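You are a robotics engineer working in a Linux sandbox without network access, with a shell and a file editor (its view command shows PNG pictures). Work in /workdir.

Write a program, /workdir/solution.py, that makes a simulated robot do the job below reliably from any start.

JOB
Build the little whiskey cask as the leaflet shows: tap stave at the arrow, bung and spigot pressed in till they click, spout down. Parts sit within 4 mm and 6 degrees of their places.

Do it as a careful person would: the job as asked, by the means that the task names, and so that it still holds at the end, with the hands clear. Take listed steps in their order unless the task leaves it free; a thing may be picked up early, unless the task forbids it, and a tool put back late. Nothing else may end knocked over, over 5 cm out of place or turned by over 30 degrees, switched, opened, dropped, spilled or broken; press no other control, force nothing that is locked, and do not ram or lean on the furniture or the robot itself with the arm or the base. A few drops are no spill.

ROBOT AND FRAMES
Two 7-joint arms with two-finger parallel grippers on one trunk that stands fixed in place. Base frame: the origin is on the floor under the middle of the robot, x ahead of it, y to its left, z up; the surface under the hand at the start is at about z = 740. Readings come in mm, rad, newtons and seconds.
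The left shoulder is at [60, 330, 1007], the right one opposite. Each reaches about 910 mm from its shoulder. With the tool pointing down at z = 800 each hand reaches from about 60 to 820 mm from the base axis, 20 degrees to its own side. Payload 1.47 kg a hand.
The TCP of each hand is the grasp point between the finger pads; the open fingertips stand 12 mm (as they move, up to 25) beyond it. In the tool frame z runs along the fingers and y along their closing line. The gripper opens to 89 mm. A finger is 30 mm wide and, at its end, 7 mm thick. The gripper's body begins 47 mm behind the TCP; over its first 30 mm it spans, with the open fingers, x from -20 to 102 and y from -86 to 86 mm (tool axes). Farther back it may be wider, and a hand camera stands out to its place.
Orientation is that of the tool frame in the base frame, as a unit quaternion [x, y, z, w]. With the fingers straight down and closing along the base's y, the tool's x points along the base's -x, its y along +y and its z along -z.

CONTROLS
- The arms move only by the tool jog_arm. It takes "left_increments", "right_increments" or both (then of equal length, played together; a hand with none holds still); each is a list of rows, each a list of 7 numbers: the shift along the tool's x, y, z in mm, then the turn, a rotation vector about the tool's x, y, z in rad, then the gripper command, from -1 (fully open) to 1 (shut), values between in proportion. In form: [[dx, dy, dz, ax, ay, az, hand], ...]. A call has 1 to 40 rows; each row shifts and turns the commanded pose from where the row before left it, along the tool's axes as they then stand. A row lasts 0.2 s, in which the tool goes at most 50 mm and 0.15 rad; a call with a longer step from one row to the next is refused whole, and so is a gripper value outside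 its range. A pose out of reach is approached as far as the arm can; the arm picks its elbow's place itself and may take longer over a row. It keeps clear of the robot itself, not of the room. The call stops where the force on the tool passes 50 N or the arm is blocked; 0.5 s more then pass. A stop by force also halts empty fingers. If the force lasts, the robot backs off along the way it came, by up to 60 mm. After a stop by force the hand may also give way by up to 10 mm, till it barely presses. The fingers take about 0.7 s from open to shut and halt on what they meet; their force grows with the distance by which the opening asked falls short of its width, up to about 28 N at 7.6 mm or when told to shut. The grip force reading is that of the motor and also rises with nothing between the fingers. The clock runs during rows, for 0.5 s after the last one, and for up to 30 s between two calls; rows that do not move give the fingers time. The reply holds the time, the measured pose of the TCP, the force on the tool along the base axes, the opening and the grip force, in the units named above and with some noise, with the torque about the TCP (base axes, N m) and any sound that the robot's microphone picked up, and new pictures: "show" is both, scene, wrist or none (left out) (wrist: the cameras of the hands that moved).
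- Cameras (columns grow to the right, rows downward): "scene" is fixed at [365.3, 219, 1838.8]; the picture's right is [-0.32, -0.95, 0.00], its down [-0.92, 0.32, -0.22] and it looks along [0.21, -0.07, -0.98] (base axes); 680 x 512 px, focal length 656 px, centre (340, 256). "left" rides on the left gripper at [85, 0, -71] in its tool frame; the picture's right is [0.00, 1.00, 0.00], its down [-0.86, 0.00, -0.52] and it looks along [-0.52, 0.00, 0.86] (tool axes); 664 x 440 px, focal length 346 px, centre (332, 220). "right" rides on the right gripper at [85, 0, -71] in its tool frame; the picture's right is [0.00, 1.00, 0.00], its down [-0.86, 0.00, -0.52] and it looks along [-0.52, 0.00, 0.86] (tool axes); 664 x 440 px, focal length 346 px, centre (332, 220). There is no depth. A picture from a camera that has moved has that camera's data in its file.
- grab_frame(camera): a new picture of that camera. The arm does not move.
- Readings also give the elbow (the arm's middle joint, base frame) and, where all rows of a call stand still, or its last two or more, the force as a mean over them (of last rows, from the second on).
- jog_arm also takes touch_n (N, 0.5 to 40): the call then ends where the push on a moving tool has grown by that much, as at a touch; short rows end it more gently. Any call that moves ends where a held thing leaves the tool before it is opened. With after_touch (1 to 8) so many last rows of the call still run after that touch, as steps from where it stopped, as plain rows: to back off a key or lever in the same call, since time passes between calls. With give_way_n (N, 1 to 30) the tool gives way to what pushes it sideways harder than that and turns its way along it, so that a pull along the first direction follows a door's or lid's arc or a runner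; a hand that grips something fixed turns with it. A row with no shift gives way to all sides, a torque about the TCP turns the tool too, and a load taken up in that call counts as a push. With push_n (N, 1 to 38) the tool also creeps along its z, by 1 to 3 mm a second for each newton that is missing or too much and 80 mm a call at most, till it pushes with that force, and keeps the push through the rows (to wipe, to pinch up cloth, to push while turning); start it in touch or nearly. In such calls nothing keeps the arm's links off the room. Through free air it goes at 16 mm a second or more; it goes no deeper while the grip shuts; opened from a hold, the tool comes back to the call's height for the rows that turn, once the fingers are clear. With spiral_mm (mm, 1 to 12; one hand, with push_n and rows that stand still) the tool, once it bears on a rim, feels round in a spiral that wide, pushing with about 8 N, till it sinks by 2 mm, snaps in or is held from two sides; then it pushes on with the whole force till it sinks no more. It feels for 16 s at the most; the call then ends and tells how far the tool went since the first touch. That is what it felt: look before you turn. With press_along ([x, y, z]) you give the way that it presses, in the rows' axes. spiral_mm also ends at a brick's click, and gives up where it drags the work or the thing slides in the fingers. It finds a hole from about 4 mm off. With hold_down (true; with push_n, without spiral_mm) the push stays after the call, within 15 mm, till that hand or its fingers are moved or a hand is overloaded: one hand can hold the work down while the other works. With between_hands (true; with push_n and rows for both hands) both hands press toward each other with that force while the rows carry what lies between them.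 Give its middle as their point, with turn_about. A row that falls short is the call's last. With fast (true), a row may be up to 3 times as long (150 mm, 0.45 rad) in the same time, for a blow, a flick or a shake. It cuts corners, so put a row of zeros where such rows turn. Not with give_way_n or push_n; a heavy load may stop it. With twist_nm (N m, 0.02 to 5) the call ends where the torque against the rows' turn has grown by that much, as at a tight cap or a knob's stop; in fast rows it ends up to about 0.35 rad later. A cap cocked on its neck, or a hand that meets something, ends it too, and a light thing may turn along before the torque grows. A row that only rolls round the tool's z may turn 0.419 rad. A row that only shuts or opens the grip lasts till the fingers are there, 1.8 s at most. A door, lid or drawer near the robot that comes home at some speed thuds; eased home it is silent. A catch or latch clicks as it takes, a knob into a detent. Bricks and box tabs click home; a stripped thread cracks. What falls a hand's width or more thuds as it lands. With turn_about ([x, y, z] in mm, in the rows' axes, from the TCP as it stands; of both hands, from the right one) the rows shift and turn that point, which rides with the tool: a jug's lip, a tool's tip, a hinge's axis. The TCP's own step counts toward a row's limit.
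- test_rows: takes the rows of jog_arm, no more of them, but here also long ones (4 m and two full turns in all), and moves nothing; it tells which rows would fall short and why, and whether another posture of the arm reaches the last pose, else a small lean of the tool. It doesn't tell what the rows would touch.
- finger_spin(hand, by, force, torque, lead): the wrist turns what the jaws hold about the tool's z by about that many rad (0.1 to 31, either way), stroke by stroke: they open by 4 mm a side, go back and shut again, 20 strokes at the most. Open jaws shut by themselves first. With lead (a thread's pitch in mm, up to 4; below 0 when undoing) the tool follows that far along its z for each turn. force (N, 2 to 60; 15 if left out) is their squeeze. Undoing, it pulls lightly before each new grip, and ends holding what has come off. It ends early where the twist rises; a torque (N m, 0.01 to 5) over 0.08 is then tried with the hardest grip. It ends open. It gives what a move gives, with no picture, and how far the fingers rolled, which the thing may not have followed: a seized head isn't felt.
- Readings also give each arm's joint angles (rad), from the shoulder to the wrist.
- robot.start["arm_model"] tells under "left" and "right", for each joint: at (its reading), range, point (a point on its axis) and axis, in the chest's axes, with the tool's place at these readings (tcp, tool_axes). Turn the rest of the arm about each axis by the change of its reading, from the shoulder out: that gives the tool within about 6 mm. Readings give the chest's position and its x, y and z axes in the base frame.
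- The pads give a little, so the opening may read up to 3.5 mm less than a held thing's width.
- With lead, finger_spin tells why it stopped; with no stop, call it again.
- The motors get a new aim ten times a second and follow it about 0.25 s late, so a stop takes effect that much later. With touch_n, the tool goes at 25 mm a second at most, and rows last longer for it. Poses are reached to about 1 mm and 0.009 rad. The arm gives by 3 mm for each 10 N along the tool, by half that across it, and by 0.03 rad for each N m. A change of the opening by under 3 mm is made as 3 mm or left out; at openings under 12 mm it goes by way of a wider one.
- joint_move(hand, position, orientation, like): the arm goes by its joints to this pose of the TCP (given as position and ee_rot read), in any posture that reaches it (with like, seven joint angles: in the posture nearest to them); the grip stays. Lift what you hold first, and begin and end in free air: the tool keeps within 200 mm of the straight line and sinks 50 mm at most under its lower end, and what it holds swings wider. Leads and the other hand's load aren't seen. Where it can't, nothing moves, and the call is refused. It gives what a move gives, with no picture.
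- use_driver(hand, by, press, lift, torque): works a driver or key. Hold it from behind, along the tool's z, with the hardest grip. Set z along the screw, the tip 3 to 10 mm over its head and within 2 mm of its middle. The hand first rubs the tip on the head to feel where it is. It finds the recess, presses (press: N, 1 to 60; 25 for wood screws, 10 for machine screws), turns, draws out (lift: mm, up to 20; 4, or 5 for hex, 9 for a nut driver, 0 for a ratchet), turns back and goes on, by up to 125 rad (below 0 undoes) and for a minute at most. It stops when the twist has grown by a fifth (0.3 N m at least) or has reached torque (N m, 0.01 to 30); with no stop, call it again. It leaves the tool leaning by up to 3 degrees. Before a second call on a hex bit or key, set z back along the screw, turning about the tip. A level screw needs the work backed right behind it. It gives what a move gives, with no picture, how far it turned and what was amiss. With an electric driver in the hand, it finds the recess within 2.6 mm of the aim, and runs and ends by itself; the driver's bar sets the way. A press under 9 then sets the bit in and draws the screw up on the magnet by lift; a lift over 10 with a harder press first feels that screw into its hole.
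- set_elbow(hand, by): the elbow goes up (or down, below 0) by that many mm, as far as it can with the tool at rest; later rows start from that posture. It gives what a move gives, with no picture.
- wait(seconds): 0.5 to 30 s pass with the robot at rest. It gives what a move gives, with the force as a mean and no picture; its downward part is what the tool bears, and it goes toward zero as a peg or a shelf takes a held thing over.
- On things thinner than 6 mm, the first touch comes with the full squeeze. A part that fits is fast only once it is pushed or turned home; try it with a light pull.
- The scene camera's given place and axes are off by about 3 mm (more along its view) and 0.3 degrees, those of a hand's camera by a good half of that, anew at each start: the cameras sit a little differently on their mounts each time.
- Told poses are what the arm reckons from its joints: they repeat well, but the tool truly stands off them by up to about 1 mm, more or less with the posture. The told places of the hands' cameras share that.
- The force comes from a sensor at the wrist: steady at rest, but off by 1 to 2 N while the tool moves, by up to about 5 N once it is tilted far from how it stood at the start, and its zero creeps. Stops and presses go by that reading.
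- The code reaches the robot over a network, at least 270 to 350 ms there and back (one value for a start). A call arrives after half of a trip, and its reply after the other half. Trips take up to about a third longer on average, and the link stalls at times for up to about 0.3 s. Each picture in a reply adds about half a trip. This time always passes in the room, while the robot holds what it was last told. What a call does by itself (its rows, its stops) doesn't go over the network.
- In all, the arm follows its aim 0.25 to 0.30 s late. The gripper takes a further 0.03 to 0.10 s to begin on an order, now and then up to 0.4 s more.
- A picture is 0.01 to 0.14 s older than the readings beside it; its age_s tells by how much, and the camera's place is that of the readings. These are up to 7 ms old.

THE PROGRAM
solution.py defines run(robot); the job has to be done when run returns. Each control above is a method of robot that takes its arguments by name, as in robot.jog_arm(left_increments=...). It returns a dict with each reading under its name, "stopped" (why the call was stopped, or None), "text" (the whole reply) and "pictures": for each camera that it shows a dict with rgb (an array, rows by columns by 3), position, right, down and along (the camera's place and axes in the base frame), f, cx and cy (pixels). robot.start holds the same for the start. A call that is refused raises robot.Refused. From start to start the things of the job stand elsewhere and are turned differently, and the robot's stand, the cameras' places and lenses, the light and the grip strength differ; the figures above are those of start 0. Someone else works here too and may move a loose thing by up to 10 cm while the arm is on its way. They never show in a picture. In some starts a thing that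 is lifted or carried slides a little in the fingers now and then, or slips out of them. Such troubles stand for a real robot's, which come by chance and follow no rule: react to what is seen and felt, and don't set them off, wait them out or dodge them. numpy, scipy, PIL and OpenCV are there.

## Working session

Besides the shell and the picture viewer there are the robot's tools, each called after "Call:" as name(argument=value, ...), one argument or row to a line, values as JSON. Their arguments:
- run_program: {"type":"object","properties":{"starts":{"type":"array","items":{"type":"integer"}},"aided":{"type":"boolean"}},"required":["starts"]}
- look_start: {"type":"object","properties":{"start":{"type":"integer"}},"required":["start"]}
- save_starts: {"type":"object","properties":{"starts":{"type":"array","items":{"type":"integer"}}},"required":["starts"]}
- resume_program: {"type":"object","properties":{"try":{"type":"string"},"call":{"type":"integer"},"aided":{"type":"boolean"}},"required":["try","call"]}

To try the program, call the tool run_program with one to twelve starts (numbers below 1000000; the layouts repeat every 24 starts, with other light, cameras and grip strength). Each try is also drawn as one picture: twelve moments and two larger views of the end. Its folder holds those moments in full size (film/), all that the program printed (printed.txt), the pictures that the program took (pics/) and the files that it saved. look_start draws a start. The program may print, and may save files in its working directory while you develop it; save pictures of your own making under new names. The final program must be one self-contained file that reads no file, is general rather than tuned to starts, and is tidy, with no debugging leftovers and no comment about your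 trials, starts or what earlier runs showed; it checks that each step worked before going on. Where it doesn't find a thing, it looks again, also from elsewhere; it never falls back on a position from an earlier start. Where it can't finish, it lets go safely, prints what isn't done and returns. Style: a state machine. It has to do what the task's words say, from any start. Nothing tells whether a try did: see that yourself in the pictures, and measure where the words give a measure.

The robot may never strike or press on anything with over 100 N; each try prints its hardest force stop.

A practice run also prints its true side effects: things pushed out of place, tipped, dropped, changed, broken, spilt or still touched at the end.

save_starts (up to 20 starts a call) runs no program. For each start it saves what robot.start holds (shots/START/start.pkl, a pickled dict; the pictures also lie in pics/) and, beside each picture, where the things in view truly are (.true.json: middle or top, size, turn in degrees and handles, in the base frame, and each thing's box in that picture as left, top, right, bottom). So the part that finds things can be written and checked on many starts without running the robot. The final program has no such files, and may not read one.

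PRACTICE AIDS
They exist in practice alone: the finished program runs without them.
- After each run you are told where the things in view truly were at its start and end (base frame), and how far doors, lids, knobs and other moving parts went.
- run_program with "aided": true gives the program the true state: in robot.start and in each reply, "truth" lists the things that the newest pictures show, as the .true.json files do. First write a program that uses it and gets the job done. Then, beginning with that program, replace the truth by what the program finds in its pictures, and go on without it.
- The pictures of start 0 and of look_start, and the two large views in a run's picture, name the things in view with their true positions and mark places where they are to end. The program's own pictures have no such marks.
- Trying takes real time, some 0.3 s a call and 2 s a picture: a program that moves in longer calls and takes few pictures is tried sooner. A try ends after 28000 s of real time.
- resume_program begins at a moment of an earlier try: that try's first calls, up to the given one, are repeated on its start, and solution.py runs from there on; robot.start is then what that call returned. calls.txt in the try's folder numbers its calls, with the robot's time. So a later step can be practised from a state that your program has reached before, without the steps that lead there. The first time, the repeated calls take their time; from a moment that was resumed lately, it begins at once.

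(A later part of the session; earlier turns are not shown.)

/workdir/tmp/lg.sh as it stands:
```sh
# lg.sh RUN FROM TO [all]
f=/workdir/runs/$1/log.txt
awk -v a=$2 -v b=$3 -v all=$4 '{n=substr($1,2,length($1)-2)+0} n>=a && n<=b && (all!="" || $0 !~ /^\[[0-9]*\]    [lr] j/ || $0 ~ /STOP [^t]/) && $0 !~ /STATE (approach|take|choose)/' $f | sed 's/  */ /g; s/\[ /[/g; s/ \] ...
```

```bash
cd /workdir && W=150 bash tmp/lg.sh 034_start506 452 486 all | sed 's/stops so far.*//' | head -60; echo; W=150 bash tmp/lg.sh 034_start506 205 216 all;  cat tmp/o1.txt tmp/o2.txt | sort | cut -c1-100; for r in runs/03[24]*; do grep -H "stand moved" $r/log.txt | tail -n +2 | sed 's/  */ /g'; done | cut -c6-110
```

```text
[452] l jog_ 2 [425.1 261.6 899.5] w 27.8 F [0.2 0.9 0.2] t 887.6
[453] l jog_ 1 [424.9 261.6 899.4] w 27.8 F [0.1 0.5 0.3] t 888.9
[454] l jog_ 8 T [424.8 261.9 863.] w 27.8 F [0. 0.6 0.3] t 891.4
[454] feel left -0.1
[455] l jog_ 1 [424.7 261.9 863.3] w 11.5 F [-0.2 0.4 0.5] t 892.9
[456] l jog_ 6 [424.4 261.7 888.1] w 11.5 F [0.1 0.9 -0.5] t 895.0
[457] l jog_ 2 [424.5 262. 938.5] w 11.5 F [-0.2 0.5 -0.2] t 896.5
[457] STATE set_stave built 5 real 967
[459] r join 0 [419.9 -429.8 1029.7] w 88.8 F [-0.3 0. 1.] t 899.7
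[460] l join 0 [526.3 27.1 1106.7] w 11.5 F [-0.4 0.7 -0.4] t 902.1
[461] l join 0 [526.4 27.3 1037.1] w 11.5 F [0. 0.7 -0.2] t 904.3
[462] r join 0 [457.8 -140.6 952.] w 88.8 F [0.7 0.6 1.8] t 907.4
[464] r join 0 [604.9 -10.1 854.7] w 88.8 F [0.8 0.1 1.6] t 911.5
[466] r join 0 [604.5 -10. 925.] w 88.8 F [0.8 0.4 2.2] t 913.6
[467] r join 0 [661.5 -499.5 1007.3] w 88.8 F [-0.3 0.5 1.7] t 916.5
[468] r join 0 [484.7 -14.1 903.2] w 88.8 F [0.5 0.1 2.7] t 919.5
[469] stand moved [1.7 -2.5 0. -0. -0. -0.4]
[470] r join 0 [459.4 -144.2 951.6] w 88.8 F [0.4 0.1 1.5] t 923.2
[471] PRINT set_stave: the stand has moved
[471] STATE recover built 5 real 994
[471] STATE set_stave built 5 real 994
[473] r join 0 [419.8 -430. 1030.1] w 88.8 F [-0.4 -0.1 0.8] t 928.2
[474] l jog_ 1 [528.5 24.9 1037.] w 11.5 F [-0.4 0.8 -0.8] t 929.4
[475] r join 0 [459.9 -143.1 952.] w 88.8 F [0.6 0.1 1.5] t 932.3
[478] load 0.60 [1.5 -0.4 -0.4 1.2 0.4 -0.3] 
[479] l jog_ 1 [528.1 26.1 1036.9] w 11.5 F [-0.3 0.7 -0.4] t 935.6
[480] l jog_ 1 [527.3 27. 1036.4] w 11.5 F [-0.4 0.4 -0.5] t 936.7
[481] l jog_ 1 [527.4 26.9 1036.6] w 11.5 F [-0.2 0.7 -0.5] t 937.8
[482] l jog_ 26 T [526.9 27.3 908.9] w 11.5 F [-0.6 0.6 -0.6] t 943.9
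[482] feel left 0.4
[484] load 0.58 [0.7 -0.1 1.4 0. 0.1 -0.1] 
[484] sighted True [-0.4 0.8 0. 0. 0. -0.4]
[485] l jog_ 1 [527.4 30.3 909.2] w 11.5 F [-0.2 0.3 -0.7] t 946.5
[486] l jog_ 1 [527.3 30.3 909.] w 11.5 F [-0.3 0.4 -0.7] t 947.6

[205] l jog_ 1 [685.3 265.6 863.1] w 60.7 F [-0.2 -0.1 0.2] t 421.2
[206] l jog_ 1 [685.3 265.6 863.1] w 60.7 F [-0.3 -0.1 0.4] t 422.3
[207] l jog_ 2 [675.7 255.7 827.8] w 60.7 F [0.2 0. 0.3] t 423.8
[208] l jog_ 1 [675.5 255.8 826.9] w 60.7 F [-0.2 -0.2 0.3] t 424.9
[209] l jog_ 8 T [666.4 247.8 792.9] w 60.7 F [-0.2 -0.4 0.6] t 427.4
[209] feel left -0.3
[210] l jog_ 1 [666.5 247.4 793.4] w 45.1 F [-1.5 -2.3 2.8] t 429.5
[211] l jog_ 6 [666.6 247.9 818.] w 45.1 F [-0.5 -0.1 -0.3] t 431.6
[212] l jog_ 2 [667.2 248.2 867.9] w 45.1 F [-0.2 -0.5 0.] t 433.1
[212] STATE set_down built 3 real 478
[213] l join 0 [432.7 282.1 850.6] w 43.7 F [-0.9 -0.5 0.3] t 437.5
[214] r join 0 [420.8 -429.5 1030.1] w 88.8 F [0. -0.3 1.3] t 438.7 STOP the held thing left the tool; the commanded pose is now the 
[214] PRINT set_down: the right arm was stopped: stopped (left hand): the held thing left the tool; the commanded pose is now the measured one
[214] STATE recover built 3 real 483
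[214] STATE survey built 3 real 483
[215] l join 0 [420. 430.3 1030.5] w 0.0 F [1. 1.1 -0.6] t 442.4
[216] r jog_ 5 [406.2 -253. 1012.3] w 88.8 F [-0.1 0.2 1.7] t 445.1
034_start511 ok 8 bad [] strays 0 min 0.61 35s
034_start512 ok 8 bad [] strays 0 min 0.55 37s
034_start512 ok 8 bad [] strays 0 min 0.55 43s
034_start513 ok 8 bad [] strays 0 min 0.62 25s
034_start513 ok 8 bad [] strays 0 min 0.62 29s
034_start506/log.txt:[469] stand moved [ 1.7 -2.5 0. -0. -0. -0.4]
034_start510/log.txt:[58] stand moved [ 0.2 1.7 0. -0. -0. -0.2]
```

```bash
cd /workdir; ls src; wc -l src/*; cat tmp/o1.txt | tail -30 | cut -c1-150; echo ----; cat tmp/o2.txt | tail -30 | cut -c1-150; ps aux | grep t78 | head
```

```text
00_head.py
10_shapes.py
20_view.py
30_find.py
40_arm.py
50_move.py
60_grasp.py
70_bench.py
75_plan.py
80_job.py
   112 src/00_head.py
   118 src/10_shapes.py
   262 src/20_view.py
   363 src/30_find.py
   235 src/40_arm.py
   320 src/50_move.py
   451 src/60_grasp.py
   418 src/70_bench.py
   237 src/75_plan.py
   473 src/80_job.py
  2989 total
034_start513 ok 8 bad [] strays 0 min 0.62 29s
034_start512 ok 8 bad [] strays 0 min 0.55 43s
034_start511 ok 8 bad [] strays 0 min 0.57 37s
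----
034_start513 ok 8 bad [] strays 0 min 0.62 25s
034_start512 ok 8 bad [] strays 0 min 0.55 37s
034_start511 ok 8 bad [] strays 0 min 0.61 35s
agent    11641  0.0  0.0   7696  3208 ?        S    03:32   0:00 timeout 2400 python3 t78.py old 0 48
agent    11647  0.0  0.0   7696  3276 ?        S    03:32   0:00 timeout 2400 python3 t78.py new 0 48
agent    11808  0.0  0.0   4320  2620 ?        S    03:34   0:00 grep t78
```

```bash
cd /workdir; cat src/80_job.py
```

```text
# ---------------------------------------------------------------- the job

SURVEY_SHIFTS = [(0, 0), (-45, 40), (35, -45), (-40, -45), (30, 50)]
LOWEST_TCP = TABLE + 27  # with the fingers straight down, their tips just clear the bench


class Job(Planner):
    """The state machine: each state is a method that gives the name of the next."""

    def __init__(self, robot):
        super().__init__(robot)
        self.hand, self.thing, self.plan, self.action = self.left, None, None, None
        self.surveys, self.calibrated = 0, False
        self.moves = 0  # since the last part went in
        self.home = {BUNG_STEP: False, SPIGOT_STEP: False}  # whether these have clicked

    def step(self, state):
        try:
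            return getattr(self, state)()
        except (Trouble, ValueError) as trouble:  # the latter where the pictures leave a fit nothing to go by
            print(f"{state}: {trouble}")
            self.troubles += 1
            return "recover" if self.troubles < 12 else "give_up"

    @property
    def unpressed(self):
        """The steps whose parts are in their holes but haven't clicked."""
        return [step for step, home in self.home.items() if step in self.built and not home]

    def onward(self):
        return "push_home" if self.unpressed else "inspect" if self.due is None else "choose"

    def build_in(self, step, thing):
        self.built[step] = thing
        if step not in self.unpressed:
            thing.pose = self.place(step)
            self.moves = self.troubles = 0
            self.left.refusals, self.right.refusals = [], []
        return self.onward()

    # ------------------------------------------------------------ finding and taking

    def survey(self):
        """Looks over the whole bench, each time from other places."""
        shift = SURVEY_SHIFTS[self.surveys % len(SURVEY_SHIFTS)]
        self.surveys += 1
        views = {arm: self.sweep(arm, shift) for arm in (self.right, self.left)}
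        both = views[self.left] + views[self.right]
        self.forget_moved(both)
        self.find_fixed(both)
        if "stand" not in self.fixed or "leaflet" not in self.fixed:
            raise Trouble("the stand or the leaflet isn't in sight")
        missing = self.find_loose(both)
        self.set_bounds()
        # After repeated trouble, a stave may have been seen where there is none, and the true one lie at the cask.
        sought = missing + ["oak stave"] * bool(self.troubles > 1 and self.all_of("stave"))
        if self.calibrated and sought:
            self.search_cask(sought, both)
        if not self.calibrated:
            self.move_stand(self.set_up_camera(self.left, views[self.left]))
            self.set_up_camera(self.right, views[self.right])
            self.calibrated = True
            for thing in self.things:
                if thing is not self.fixed["stand"]:
                    self.refit(thing, views[self.left if thing.middle[1] > 0 else self.right], 0.2)
            self.find_loose(both)
            self.set_bounds()
        self.find_built(both, missing)
        if self.due is not None and not self.wanted:
            both += self.fill_gaps(both)
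            self.find_loose(both)
        if len(self.strays):
            self.search_strays(both)
        return self.onward()

    def choose(self):
        self.moves += 1
        if self.moves > 28:
            return "give_up"
        self.search_tap_stave()
        move = self.next_move()
        if move is None:
            if self.troubles % 2:  # what is known of them may be wrong: find them anew
                self.loose = [thing for thing in self.loose if thing.kind.family != KINDS[STEPS[self.due]].family]
            raise Trouble(f"no {STEPS[self.due]} can be taken")
        self.hand, self.thing, self.plan, self.action = move
        return "approach"

    def approach(self):
        """Looks at the thing from the side and from over it, and plans anew on what shows."""
        arm, thing = self.hand, self.thing
        if arm.crowded([self.action.posture]):
            self.park(arm.other)
        views = [v for v in [self.side_view(arm, thing, [(self.action.above @ CAMERA)[:3, 3]])] if v]
        for look in range(3):
            self.go(arm, self.action.posture, [self.action.poses[k] for k in (0, -2, -1)])
            views.append(arm.snap())
            if not self.refit(thing, views):
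                self.loose.remove(thing)
                raise Trouble(f"the {thing.kind.name} isn't where it was")
            for other in [*self.loose, *self.fixed.values()] * (look == 0):
                near = other not in (thing, self.fixed["stand"]) and norm(other.middle - thing.middle) < 190
                if near and not self.recheck(other, views):
                    raise Trouble(f"the {other.kind.name} isn't where it was")
            self.action = self.plan()
            if self.action is None:
                return "choose"
            if np.dot(apart(arm.tool, self.action.above), (1, 100)) < 25:
                break
        else:
            self.go(arm, self.action.posture, [self.action.poses[k] for k in (0, -2, -1)])
        return "take" if isinstance(self.action, Grasp) else "slide"

    def take(self):
        arm, thing, grasp = self.hand, self.thing, self.action
        tool = grasp.poses[0]
        arm.failures.append(tool)
        self.balks.append(thing.middle)
        arm.clicked = arm.other.clicked = False
        arm.opening = grasp.opening
        arm.move(grasp.above, stride=10)
        arm.grip(grasp.opening)
        arm.move(backed(tool, 36), stride=20, exact=True)
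        unladen = arm.force[2]
        if arm.feel(tool, stride=5) > 2.5:
            raise Trouble(f"the fingers met something on the way to the {thing.kind.name}")
        arm.grip(0)
        if not -4.5 < arm.width - grasp.width < (2.5 if grasp.final else 5):
            arm.grip(grasp.opening)
            raise Trouble(f"the {thing.kind.name} isn't between the fingers as it should be")
        self.loose.remove(thing)
        arm.held, arm.held_width = Thing(thing.kind, inv(squared(thing.kind, grasp.pose))), grasp.width
        if not self.lift(thing, unladen, *grasp.poses):
            arm.held = None
            arm.grip(grasp.opening)
            arm.trail = [backed(arm.tool, 75)]
            raise Trouble(f"the {thing.kind.name} doesn't come free")
        arm.failures.pop()
        self.balks.pop()
        return "set_" + thing.kind.family if grasp.final else "set_down" if grasp.cost < ANYHOW else "unload"

    def lift(self, thing, unladen, tool, free, lifted):
        """Lifts the load and gives whether it came alone; a stave leaning in a socket is righted first, or it jams."""
        arm, heavy = self.hand, 2.5 if thing.kind.family == "stave" else 4.0
        foot = pose(apply(thing.pose, -55 * Z))
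        socketed = thing.kind.family == "stave" and thing.tilt < 0.2 and foot[2, 3] > TABLE + 10.5
        for share in (0.7, 1.2, 0.3) if socketed else (0,):
            motion = foot @ nudged(SAME, np.r_[0, 0, 0, share * np.cross(thing.pose[:3, 2], Z)]) @ inv(foot)
            arm.trail = [lifted, motion @ free]
            for poses in (line(arm.aim, motion @ tool, 3) + line(motion @ tool, motion @ free, 6),
                          line(motion @ free, lifted, 25)):
                if arm.jog(poses) or unladen - arm.force[2] > heavy:
                    arm.jog(line(arm.aim, motion @ tool, 6))
                    break
            else:
                return True
        return False

    def slide(self):
        """Pushes the thing along with the fingertips, or presses them on it and draws it along."""
        arm, thing, slide = self.hand, self.thing, self.action
        start, *path, away = slide.poses
        arm.opening = slide.opening
        arm.move(slide.above, stride=10)
        arm.grip(slide.opening)
        arm.failures.append(start)
        if slide.pushed:
            arm.move(line(slide.above, start, 1)[-22], stride=15, exact=True)
            if arm.feel(start, touch=4) > 1.5:
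                raise Trouble(f"the fingertips met something behind the {thing.kind.name}")
            way = unit(slide.shift)
            thing.pose = shifted(thing.pose, way * max(0, norm(slide.shift) - arm.feel(path[0], touch=6, stride=4)))
            clear = shifted(arm.tool, -RUN_UP * way)
        else:
            arm.move(shifted(start, 9 * Z), stride=15, exact=True)
            if not 0.5 < arm.feel(shifted(start, -7 * Z), touch=3, stride=1.5) < 13:
                raise Trouble(f"the fingertips don't meet the {thing.kind.name} as they should")
            first = arm.aim
            arm.press(-Z, 5, [t @ inv(start) @ first for t in path])
            thing.pose, clear = slide.goal, shifted(arm.tool, 12 * Z)
        arm.trail = [shifted(away, (arm.tool - path[-1])[:3, 3]), clear]
        arm.retreat()
        views = [arm.snap()]
        views += [v for v in [self.side_view(arm, thing, [views[0].eye])] if v]
        if not self.refit(thing, views):
            self.loose.remove(thing)
            raise Trouble(f"the {thing.kind.name} didn't slide as it should")
        return "choose"

    # ------------------------------------------------------------ setting parts in

    def both_views(self):
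        return [self.hand.other.snap(), self.hand.snap()]

    def carry(self, ways):
        """Brings the load to the start of the best of the ways, under the other hand's eye; gives that way's poses."""
        arm, tool = self.hand, inv(self.hand.held.pose)
        if arm.other.post is not None:
            self.watch(arm.other)
        stand = self.stand
        _, q, poses = self.best_way(arm, self.room(arm, alone=True), tool, arm.held_width, ways(tool))
        if q is None:
            raise Trouble(f"there is no way on with the {arm.held.kind.name} as it is held")
        self.go(arm, q, [t @ tool for t in poses[1:]])
        if arm.other.post is None:
            self.watch(arm.other)
        if self.stand is not stand:
            raise Trouble("the stand has moved")
        return poses

    def sighted(self, shape, t, views, shown, slack=(2, 2, 1, 1e-3, 1e-3, 0.01)):
        """The motion that takes a shape from its pose to where the views show it, if they do."""
        seen, share, total = fit(shape, t, views, slack, screens=self.screens(*shown))
        return seen @ inv(t) if share > 0.3 and total > 15 else SAME

    def hold_at(self, t, stride=20.0):
        self.hand.move(t @ inv(self.hand.held.pose), stride, exact=True)

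    def feel_to(self, t, touch=5.0, stride=3.0):
        return self.hand.feel(t @ inv(self.hand.held.pose), touch, stride)

    def work_in(self, t, enough, width=3):
        """Feels the load toward a pose; where it catches more than enough short of that, feels round for the way in."""
        arm, way = self.hand, unit((t - self.hand.load.pose)[:3, 3])
        if self.feel_to(t, touch=5, stride=2) > enough:
            arm.press(way, 9, spiral_mm=width)
        if (t - arm.load.pose)[:3, 3] @ way > enough:
            raise Trouble(f"the {arm.held.kind.name} doesn't go in")

    def poke(self, arm, q, tool, way):
        """Sets the shut fingertips of an empty hand against the cask."""
        arm.failures.append(tool)
        self.go(arm, q, [tool])
        arm.move(shifted(tool, -9 * way), stride=10, exact=True)
        if not 0.5 < arm.feel(shifted(tool, 9 * way), touch=3, stride=1.5) < 17:
            raise Trouble(f"the {arm.side} fingertips don't meet the cask as they should")
        arm.failures.pop()

    def hold_cask(self, arm):
        """Has an empty hand hold the cask against a push from the side; gives whether it can."""
        arm.grip(0)
        hold = self.plan_hold(arm)
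        if hold is not None:
            self.poke(arm, *hold)
            for force in (12, 22, 32) if hold[2] @ Z < -0.5 else ():
                arm.press(-Z, force, hold_down=True)
        return hold is not None

    def let_go(self, play, back=50):
        """Opens the fingers by play and draws the hand back; gives the thing as it was left."""
        arm, thing = self.hand, self.hand.load
        arm.held = None
        arm.grip(arm.held_width + play)
        arm.trail = [backed(arm.aim, back)]
        arm.retreat()
        return thing

    def set_down(self):
        """Sets the load on the bench, to be taken anew."""
        arm = self.hand
        goal = self.carry(lambda tool: self.ways_down(arm, arm.load))[-1]
        for height in (8, 3):
            self.check_load(arm, self.both_views())
            self.hold_at(shifted(goal, height * Z))
        self.feel_to(shifted(goal, -0.8 * Z), touch=3, stride=1)
        kind = arm.held.kind
        thing = self.at_rest(kind, self.let_go(20 if kind.size > 100 else 10).pose)
        thing.laid = thing.tilt > 1
        self.loose.append(thing)
        views = self.both_views()
        return "choose" if self.refit(thing, views) else self.seek(thing, views)

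    def seek(self, thing, views):
        """Looks closely round the place where a thing should be, as it may have tipped or rolled."""
        views = views + self.close_views(self.hand, thing)
        self.loose.remove(thing)
        reach = thing.kind.size / 2 + 50
        found = find(thing.kind, views, np.maximum(thing.middle - reach, BENCH_LOW),
                     thing.middle + reach, self.things, 1, 0.75 * self.clarity, True)
        if not found:
            raise Trouble(f"the {thing.kind.name} isn't where it should be")
        found[0].laid = thing.laid
        self.loose += found
        return "choose"

    def set_stave(self):
        """Down beside its neighbours, in toward the middle just over the rim, and down into the groove."""
        arm, step = self.hand, self.due
        start, low, slot = self.carry(functools.partial(self.ways_in, step))
        self.check_load(arm, self.both_views())
        self.hold_at(start)
        if self.feel_to(low, stride=5) > 3:
            raise Trouble("the stave met something on its way down")
        views = self.both_views()
        self.check_load(arm, views)
        slot = self.sighted(STAND, self.stand, views[1:], [self.fixed["stand"]]) @ slot
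        self.hold_at(slot @ pose((0, 5, 21)), stride=3)
        self.feel_to(slot @ pose((0, 0.5, 20.5)), touch=6, stride=1.5)
        self.work_in(slot @ pose(-1.2 * Z), 4, width=2)
        return self.confirm(step, self.let_go(10), (5, 0.09))

    def confirm(self, step, thing, limits=(3.5, 0.09)):
        """Checks by eye that the part sits in its place."""
        self.built[step], thing.score, views = thing, 0.0, self.both_views()
        for t in (thing.pose, self.place(step)):
            thing.pose = t
            if self.refit(thing, views, max(0.3, thing.score - 0.04)) and (self.misplaced(step, thing) < limits).all():
                return self.build_in(step, thing)
        del self.built[step]
        raise Trouble(f"the {thing.kind.name} isn't in its place")

    def centre_over(self, end, height, shape, t, shown):
        """Brings the load to a height over its end pose, going by how both cameras see it and its target."""
        for _ in range(2):
            views = self.both_views()
            self.check_load(self.hand, views)
            goal = self.sighted(shape, t, views, shown) @ end
            self.hold_at(shifted(goal, height * Z), stride=10)
        return goal

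    def set_hoop(self):
        """Level and centred over the staves; from there it slides down to its ledge."""
        step, staves = self.due, [self.built[k] for k in range(8)]
        end = self.carry(functools.partial(self.ways_in, step))[-1]
        end = self.centre_over(end, 7, CASK, self.stand, staves)
        if self.feel_to(end, touch=3, stride=1.5) > 3:
            raise Trouble("the hoop doesn't go over the staves")
        hoop = self.let_go(16)
        hoop.pose = self.place(step)
        return self.confirm(step, hoop)

    def set_head(self):
        staves = [self.built[k] for k in range(8)]
        end = self.carry(functools.partial(self.ways_in, HEAD_STEP))[-1]
        end = self.centre_over(end, 14, CASK, self.stand, staves)
        self.work_in(shifted(end, -1.5 * Z), 4.5)
        return self.confirm(HEAD_STEP, self.let_go(16))

    def set_bung(self):
        """Stands the bung in the head's hole; it is pressed home afterwards."""
        head = self.built[HEAD_STEP]
        end = self.carry(functools.partial(self.ways_in, BUNG_STEP))[-1]
        rise = (end - self.place(BUNG_STEP))[2, 3]
        end = pose(apply(head.pose, (HEAD_TOP + rise) * Z), end[:3, :3])
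        end = self.centre_over(end, 19 - rise, HEAD, head.pose, [head])
        self.work_in(end, 9.5 - rise)
        self.home[BUNG_STEP] = self.hand.clicked
        return self.confirm(BUNG_STEP, self.let_go(12), (10, 0.2))

    def line_up_spigot(self, end):
        """Measures how the spigot is held, and gives its end pose as both cameras see the tap stave."""
        views = self.both_views()
        self.check_load(self.hand, views)
        return self.sighted(TAP_STAVE, self.place(0), views, [self.built[0]]) @ end

    def set_spigot(self):
        """Pushes the spigot into the tap stave's boss, while the other hand holds the cask down."""
        arm = self.hand
        end = self.carry(functools.partial(self.ways_in, SPIGOT_STEP))[-1]
        goal = self.line_up_spigot(end)
        for aside in 0.8 * X + np.r_[[np.zeros(3)], ring(1.4, 0, 6), ring(2.6, 0, 9)]:
            self.hold_at(goal @ pose(-22 * X), stride=10)
            goal = self.line_up_spigot(end)
            aim = goal @ pose((0, aside[1], aside[0]))
            self.hold_at(aim @ pose(-21 * X), stride=5)
            short = self.feel_to(aim, touch=4, stride=2)
            if short < 11:
                break
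        else:
            raise Trouble("the spigot doesn't find its hole")
        if not arm.clicked and self.hold_cask(arm.other):
            arm.shove(goal[:3, 0], short + 7)
        self.home[SPIGOT_STEP] = arm.clicked
        spigot = self.let_go(10)
        arm.other.retreat()
        spigot.pose = self.place(SPIGOT_STEP) @ pose(X * min(0, apply(inv(goal), spigot.pose[:3, 3])[0]))
        return self.build_in(SPIGOT_STEP, spigot)

    def push_home(self):
        """Pushes the bung or spigot in with the fingertips till it clicks; one that won't is taken out and set anew."""
        step = self.unpressed[0]
        part, way = self.built[step], -Z if step == BUNG_STEP else self.place(step)[:3, 0]
        if self.troubles and (not self.refit(part, self.close_views(self.hand, part), 0.3)
                              or self.misplaced(step, part)[0] > 16):
            del self.built[step]
            raise Trouble(f"the {part.kind.name} is no longer in its hole")
        for arm in (self.hand, self.hand.other):
            arm.grip(0)
            push = self.plan_poke(arm, [(0, apply(part.pose, 15 * Z if step == BUNG_STEP else -27 * X), way)])
            if push is not None:
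                self.poke(arm, *push)
                if step == BUNG_STEP or self.hold_cask(arm.other):
                    arm.failures.append(push[1])
                    arm.shove(way, 16)
                    part.pose = shifted(part.pose, way * (way @ (arm.tool - push[1])[:3, 3]))
                    break
                arm.retreat()
        arm.retreat()
        arm.other.retreat()
        if not arm.clicked and self.troubles < 2:
            raise Trouble(f"the {part.kind.name} doesn't click")
        if not arm.clicked and (step == SPIGOT_STEP or self.misplaced(step, part)[0] > 2):
            self.loose.append(self.built.pop(step))
            return "choose"
        self.home[step] = True
        return self.build_in(step, part)

    def inspect(self):
        """Looks the finished cask over from both sides, and takes the hands away."""
        views = []
        for arm in (self.right, self.left):
            self.park(arm.other)
            self.watch(arm)
            views.append(arm.snap())
        self.park(self.left)
        doubtful = [part.kind.name for part in self.built.values() if not self.recheck(part, views)]
        print("The cask is built" + (", but these don't show clearly: " + ", ".join(doubtful) if doubtful else "."))
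        return "done"

    # ------------------------------------------------------------ when something goes wrong

    def recover(self):
        """Back into free air; then once more with what is held, or on with a new look at the bench."""
        for arm in (self.left, self.right):
            arm.held = arm.held if arm.holds else None
            arm.retreat()
        for arm in [arm for arm in (self.left, self.right) if arm.stuck]:
            arm.stuck = False
            arm.escape(self.room(arm))
            self.park(arm.other)
            self.park(arm)
        if not self.hand.held:
            return "survey"
        if self.troubles < 3 and self.action.final:
            return "set_" + self.hand.held.kind.family
        return "set_down" if self.troubles % 2 else "unload"

    def unload(self):
        """Takes the load to a free spot, however it is held."""
        arm = self.hand
        room = self.room(arm, alone=True)
        for place, _, _ in sorted(self.free_spots(arm, arm.load), key=lambda spot: -min(spot[2], 90)):
            for spin in SPINS:
                low = pose(np.r_[place, LOWEST_TCP], spin[:3, :3] @ frame(-Z, X))
                q, _ = arm.posture(room, shifted(low, (arm.held.kind.size + 18) * Z), [low])
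                if q is not None and room.body(low, WIDE) > 8:
                    self.go(arm, q, [low])
                    return "lower"
        raise Trouble(f"there is no place to put the {arm.held.kind.name}")

    def lower(self):
        """Straight down till the load touches, and lets go."""
        arm = self.hand
        arm.feel(shifted(arm.tool, (LOWEST_TCP - arm.tool[2, 3]) * Z), touch=3, stride=5)
        self.let_go(20)
        return "survey"

    def give_up(self):
        for way_out in (self.recover, lambda: self.hand.held and self.unload(),
                        lambda: self.hand.held and self.lower(), lambda: self.park(self.hand)):
            try:
                way_out()
            except Trouble as trouble:
                print(trouble)
        left = [name for step, name in enumerate(STEPS) if step not in self.built or step in self.unpressed]
        print("Not done:", ", ".join(left) or "the last check")
        return "done"


def run(robot):
    job, state = Job(robot), "survey"
    while state != "done":
        state = job.step(state)
```

```bash
cd /workdir; cat src/50_move.py
```

```text
# ---------------------------------------------------------------- moving an arm

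class Trouble(Exception):
    """A step didn't work out; the job goes on by looking again."""


class Arm:
    """One arm: its readings, its camera, what it holds, and its moves."""

    def __init__(self, robot, side, reading):
        self.robot, self.side, self.reading = robot, side, reading
        self.chain = Chain(side, reading)
        self.camera = inv(self.tool) @ camera_pose(reading["pictures"][side])
        self.mount = np.eye(4)  # the camera's true pose in its told frame
        self.post = None  # the same, trued up on the stand, for as long as the arm stays still to watch
        self.aim, self.landings = self.tool, 2  # the commanded pose, and how many free moves bear it out
        self.trail = []  # the poses that lead back into free air
        self.opening = WIDE
        self.held = None  # a Thing with its pose in the tool's frame
        self.held_width = 0.0
        self.clicked = False
        self.failures = []  # tool poses at which taking hold went wrong
        self.refusals = []  # postures to which the joints wouldn't go
        self.stuck = False  # whether the last move was refused
        self.other = None

    @property
    def tool(self):
        return pose(self.reading[self.side + "_position"],
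                    Rotation.from_quat(self.reading[self.side + "_ee_rot"]).as_matrix())

    @property
    def q(self):
        return np.array(self.reading[self.side + "_joint angles"], float)

    @property
    def width(self):
        return float(np.clip(self.reading[self.side + "_width"], 0, WIDE))

    @property
    def force(self):
        return np.array(self.reading[self.side + "_force"], float)

    @property
    def holds(self):
        return self.held is not None and self.width > 0.45 * self.held_width - 1

    @property
    def busy(self):
        """Whether the hand holds something or is down among the things, so that it can't make way."""
        return bool(self.held or self.trail)

    @property
    def load(self):
        """What it holds, in the base frame."""
        return Thing(self.held.kind, self.tool @ self.held.pose, self.held.score)

    def boxes(self):
        return np.concatenate([finger_boxes(self.width), body_boxes(self.width)])

    def shuns(self, t):
        """What it costs to try again much as before."""
        return 3.0 * sum(np.dot(apart(t, failed), (1, 60)) < 25 for failed in self.failures)

    def barred(self, postures):
        """Which of the postures are much like one that was refused."""
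        return (np.abs(postures[:, None] - np.reshape(self.refusals, (-1, 7))).max(-1) < 0.25).any(-1)

    def crowded(self, postures):
        """Whether the other arm is in the way of the postures."""
        mine, radii = self.chain.balls(np.array(postures), True)
        theirs, more = self.other.chain.balls(self.other.q, True)
        return (norm(mine[..., None, :] - theirs) - radii[:, None] - more).min() < 15

    def call(self, control, **arguments):
        try:
            reply = getattr(self.robot, control)(**arguments)
        except self.robot.Refused as refusal:
            raise Trouble(f"{control} was refused: {refusal}")
        self.reading.update({name: value for name, value in reply.items() if name != "pictures"})
        if any(sound in str(reply.get("heard")) for sound in ("click", "snap")):
            self.clicked = self.other.clicked = True
        self.post = None
        return reply

    def check_hold(self):
        if self.held is not None and not self.holds:
            raise Trouble(f"the {self.held.kind.name} slipped out of the {self.side} hand")

    def snap(self):
        """A new view from the hand's camera, with both hands and the other arm screened off."""
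        picture = self.robot.grab_frame(camera=self.side)["pictures"][self.side]
        tool = camera_pose(picture) @ inv(self.camera)
        self.reading[self.side + "_position"] = tool[:3, 3]
        self.reading[self.side + "_ee_rot"] = Rotation.from_matrix(tool[:3, :3]).as_quat()
        centres, radii = self.other.chain.balls(self.other.q)
        cubes = centres[:, None] + 0.8 * radii[:, None, None] * np.array([[-1], [1]])
        screens = [apply(self.tool, box_quads(self.boxes()[:11])), box_quads(cubes),
                   apply(self.other.tool, box_quads(self.other.boxes()))]
        return View(picture, self.mount if self.post is None else self.post, screens)

    def jog(self, poses, **options):
        """Plays the poses as rows; gives the reason of a stop, or None."""
        grip = float(np.clip(1 - 2 * self.opening / WIDE, -1, 1))
        for first in range(0, len(poses), 40):
            some = poses[first:first + 40]
            steps = [inv(a) @ b for a, b in zip([self.aim] + some, some)]
            rows = [[*step[:3, 3].tolist(), *Rotation.from_matrix(step[:3, :3]).as_rotvec().tolist(), grip]
                    for step in steps]
            stopped = self.call("jog_arm", **{self.side + "_increments": rows}, **options)["stopped"]
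            # Each move lands a little off at random, so the aim is reckoned, and only eased toward the reading.
            astray = stopped or "push_n" in options or apart(self.tool, some[-1])[0] > 3
            self.landings = 0 if astray else self.landings + 1
            self.aim = nudged(some[-1], offset(some[-1], self.tool) * max(0.3, 1 / (self.landings + 1)))
            self.check_hold()
            if stopped:
                return stopped
        return None

    def move(self, goal, stride=40.0, exact=False):
        """Straight to the goal through free air."""
        self.trail.append(self.tool)
        stopped = self.jog(line(self.aim, goal, stride))
        for _ in range(2 * exact):
            if not stopped and 0.9 < np.dot(apart(self.tool, goal), (1, 100)) < 15:
                stopped = self.jog([goal])
        if stopped or np.dot(apart(self.tool, goal), (1, 100)) > 15:
            self.aim = self.tool
            raise Trouble(f"the {self.side} hand didn't get there: {stopped or 'out of reach'}")

    def feel(self, goal, touch=5.0, stride=3.0):
        """Slowly toward the goal till something pushes back; gives how much of the way is left."""
        start = self.tool
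        self.trail.append(start)
        self.jog(line(self.aim, goal, stride, 0.03), touch_n=touch)
        return float((goal - self.tool)[:3, 3] @ unit((goal - start)[:3, 3]))

    def press(self, way, force, poses=None, **options):
        """Plays the poses, or stands still, while pushing along a direction with so many newtons."""
        self.jog(poses or [self.aim] * 4, push_n=force, press_along=(way @ self.aim[:3, :3]).tolist(), **options)

    def shove(self, way, most):
        """Pushes ever harder along a direction, by so many mm at the most, and gives way to what pushes it aside."""
        start, rest = self.tool, self.force
        self.trail.append(start)
        for _ in range(32):
            felt = self.force - rest
            if self.clicked or -felt @ way > 42 or (self.tool - start)[:3, 3] @ way > most:
                break
            if self.jog([shifted(self.aim, 2 * way + np.clip(0.3 * (felt - way * (felt @ way)), -1.5, 1.5))]):
                break
        for _ in range(8):
            if norm(self.force - rest) > 3.5:
                self.jog([shifted(self.aim, 0.35 * (self.force - rest))])
        self.aim = self.tool

    def grip(self, opening):
        self.opening = float(np.clip(opening, 0, WIDE))
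        self.jog([self.aim])

    def retreat(self):
        """Back the way it came, into free air."""
        way, self.trail = [self.aim] + self.trail[::-1], []
        stopped = self.jog([t for a, b in zip(way, way[1:]) for t in line(a, b, 12)])
        # The arm's give under a push may have taken up some of the way.
        if len(way) > 1 and not stopped and apart(self.tool, way[-1])[0] > 4:
            self.jog(line(self.aim, way[-1], 12))

    def glides(self, room, goal):
        """The posture in which a straight move to the goal ends, if that move is clear."""
        q, path = self.q, [self.q]
        for t in line(self.tool, goal, 20, 0.1):
            q = self.chain.follow(q, t)
            if q is None or np.abs(q - path[-1]).max() > 0.25:
                return None
            path.append(q)
        return q if self.clear(room, path) else None

    def clear(self, room, path):
        """Whether a row of postures keeps its distance, which may be small only near its ends."""
        width = max(self.width, self.opening)
        first, last = (room.whole(self.chain, q, width, self.held) for q in (path[0], path[-1]))
        return all(room.whole(self.chain, path[k], width, self.held)
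                   > min(18, first - 1 + 3 * k, last - 1 + 3 * (len(path) - 1 - k))
                   for k in sorted(range(len(path)), key=lambda k: (k % 4, abs(2 * k - len(path)))))

    def sweep(self, a, b):
        """Postures on the joints' straight way from a to b."""
        count = int(np.abs(b - a) @ (700, 700, 450, 550, 300, 380, 130) / 45) + 3
        return np.linspace(a, b, count)

    def raised(self, q, by):
        t = self.chain.tool(q)
        inward = unit((self.chain.shoulder - t[:3, 3]) * (1, 1, 0)) * 0.4 * by * (q[3] < 1.3)
        for step in line(t, shifted(t, by * Z + inward), 25):
            q = self.chain.follow(q, step) if q is not None else None
        return q

    def route(self, room, goal):
        """Postures to pass through on a clear way to the goal posture, or None."""
        def clearance(q):
            return -np.inf if q is None else room.whole(self.chain, q, self.opening, self.held)

        start, random = self.q, np.random.default_rng(0)
        ends = [[q for q in (end, self.raised(end, 70), self.raised(end, 150))
                 if clearance(q) > min(18, clearance(end) - 1)] for end in (start, goal)]
        middle = (ends[0][-1] + ends[1][-1]) / 2
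        vias = [middle * (1, 1, 0.5, 1, 0.5, 1, 1) - (0, lift, 0, 0, 0, 0, 0) + random.normal(size=7) * spread
                for lift, spread in [(0.25, 0), (0.5, 0), (0.8, 0)] + [(0.4, 0.35)] * 30]
        vias = [q for q in vias if self.chain.leeway(q) > 0.2]
        known = {}

        def passable(a, b):
            key = a.tobytes() + b.tobytes()
            if key not in known:
                path = self.sweep(a, b)
                known[key] = a is b or (not self.barred(path[np.abs(path - start).max(1) > 0.3]).any()
                                        and self.clear(room, path))
            return known[key]

        for via in [None] + vias:
            if via is not None and clearance(via) < 20:
                continue
            for a, b in itertools.product(*ends):
                way = [start, a] + ([] if via is None else [via]) + [b, goal]
                if all(passable(*leg) for leg in zip(way, way[1:])):
                    return [q for before, q in zip(way, way[1:]) if q is not before]
        return None

    def swing(self, goal, halvings=4):
        """By the joints to a posture; in halves where the tool would stray far from the line, or finds no way."""
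        t, path = self.chain.tool(goal), self.chain.links(np.linspace(self.q, goal, 13))[3]
        try:
            stray = norm(path - np.linspace(path[0], path[-1], 13)).max()
            if stray > 150 or path[:, 2].min() < path[[0, -1], 2].min() - 35:
                raise Trouble(f"the {self.side} hand would swing too wide")
            stopped = self.call("joint_move", hand=self.side, position=t[:3, 3].tolist(),
                                orientation=Rotation.from_matrix(t[:3, :3]).as_quat().tolist(),
                                like=goal.tolist())["stopped"]
        except Trouble:
            if not halvings:
                self.refusals, self.stuck = self.refusals + [goal], True
                raise
            self.swing((self.q + goal) / 2, halvings - 1)
            return self.swing(goal, halvings - 1)
        self.aim, self.landings = (self.tool, 0) if stopped else (nudged(t, offset(t, self.tool) / 2), 1)
        self.check_hold()
        if stopped:
            raise Trouble(f"the {self.side} arm was stopped: {stopped}")

    def travel(self, room, goal):
        """To a posture, or one much like it, clear of the room; gives whether there was a way."""
        t, self.trail = self.chain.tool(goal), []
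        glide = self.glides(room, t) if apart(self.tool, t)[1] < 1.2 else None
        if glide is not None and np.abs(glide - goal).max() < 0.45:
            self.move(t)
            self.trail = []
            if np.abs(self.q - goal).max() < 0.7:
                return True
        way = self.route(room, goal)
        if way is None:
            self.escape(room)
            way = self.route(room, goal)
        for q in way or []:
            self.swing(q)
        return way is not None

    def escape(self, room):
        """The short straight move that wins most distance from what is round the hand."""
        width, back = max(self.width, self.opening), -self.tool[:3, 2]
        inward = unit((self.chain.shoulder - self.tool[:3, 3]) * (1, 1, 0))
        best, most = None, -np.inf
        for way, by in itertools.product((back, Z, unit(Z + inward), inward), (30, 60, 100)):
            path, goal = [self.q], shifted(self.tool, by * way)
            for t in line(self.tool, goal, 10):
                path.append(None if path[-1] is None else self.chain.follow(path[-1], t))
            if path[-1] is not None:
                gaps = [room.whole(self.chain, q, width, self.held) for q in path]
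                if min(gaps) > min(gaps[0] - 1.5, 6) and min(gaps) + gaps[-1] + by / 100 > most:
                    best, most = goal, min(gaps) + gaps[-1] + by / 100
        if best is not None:
            self.move(best, stride=15)
            self.trail = []

    def posture(self, room, t, onward=(), near=0.15):
        """The handiest clear posture for a tool pose from which the onward poses can be reached, and its cost."""
        if self.chain.slack(np.array([t, *onward])).min() < 1:
            return None, np.inf
        postures, costs = self.chain.postures(t)
        if not len(postures):
            return None, np.inf
        costs = costs + near * np.abs(postures - self.q).max(1) + 5 * self.barred(postures)
        k = np.argsort(costs)[:60]
        gaps = room.arm(self.chain, postures[k])
        costs = costs[k] + np.clip(30 - gaps, 0, None) / 15 + 1e3 * (gaps < 8)
        for j in np.argsort(costs)[:9:4]:
            q = postures[k[j]] if costs[j] < 1e3 else None
            for a, b in zip([t, *onward], onward):
                for step in line(a, b, 30):
                    q = self.chain.follow(q, step) if q is not None else None
                if q is not None and room.arm(self.chain, q) < 8:
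                    q = None
            if q is not None:
                return postures[k[j]], costs[j]
        return None, np.inf

    def viewpoint(self, room, hiders, target, eyes):
        """The handiest clear posture that has the camera look at the target from one of the eyes (place, cost)."""
        best, least = None, np.inf
        for eye, extra in sorted(eyes, key=lambda option: option[1]):
            if extra < least and hiders.sight(eye, target):
                for roll in np.arange(12) * np.pi / 6:
                    camera = pose(eye, frame(target - eye, np.cross(Z, target - eye) + 1e-3 * Y) @ about(2, roll))
                    t = camera @ inv(CAMERA)
                    q, cost = self.posture(room, t, near=0.5)
                    if cost + extra < least and room.whole(self.chain, q, self.opening, self.held) > 15:
                        best, least = q, cost + extra
        return best
```

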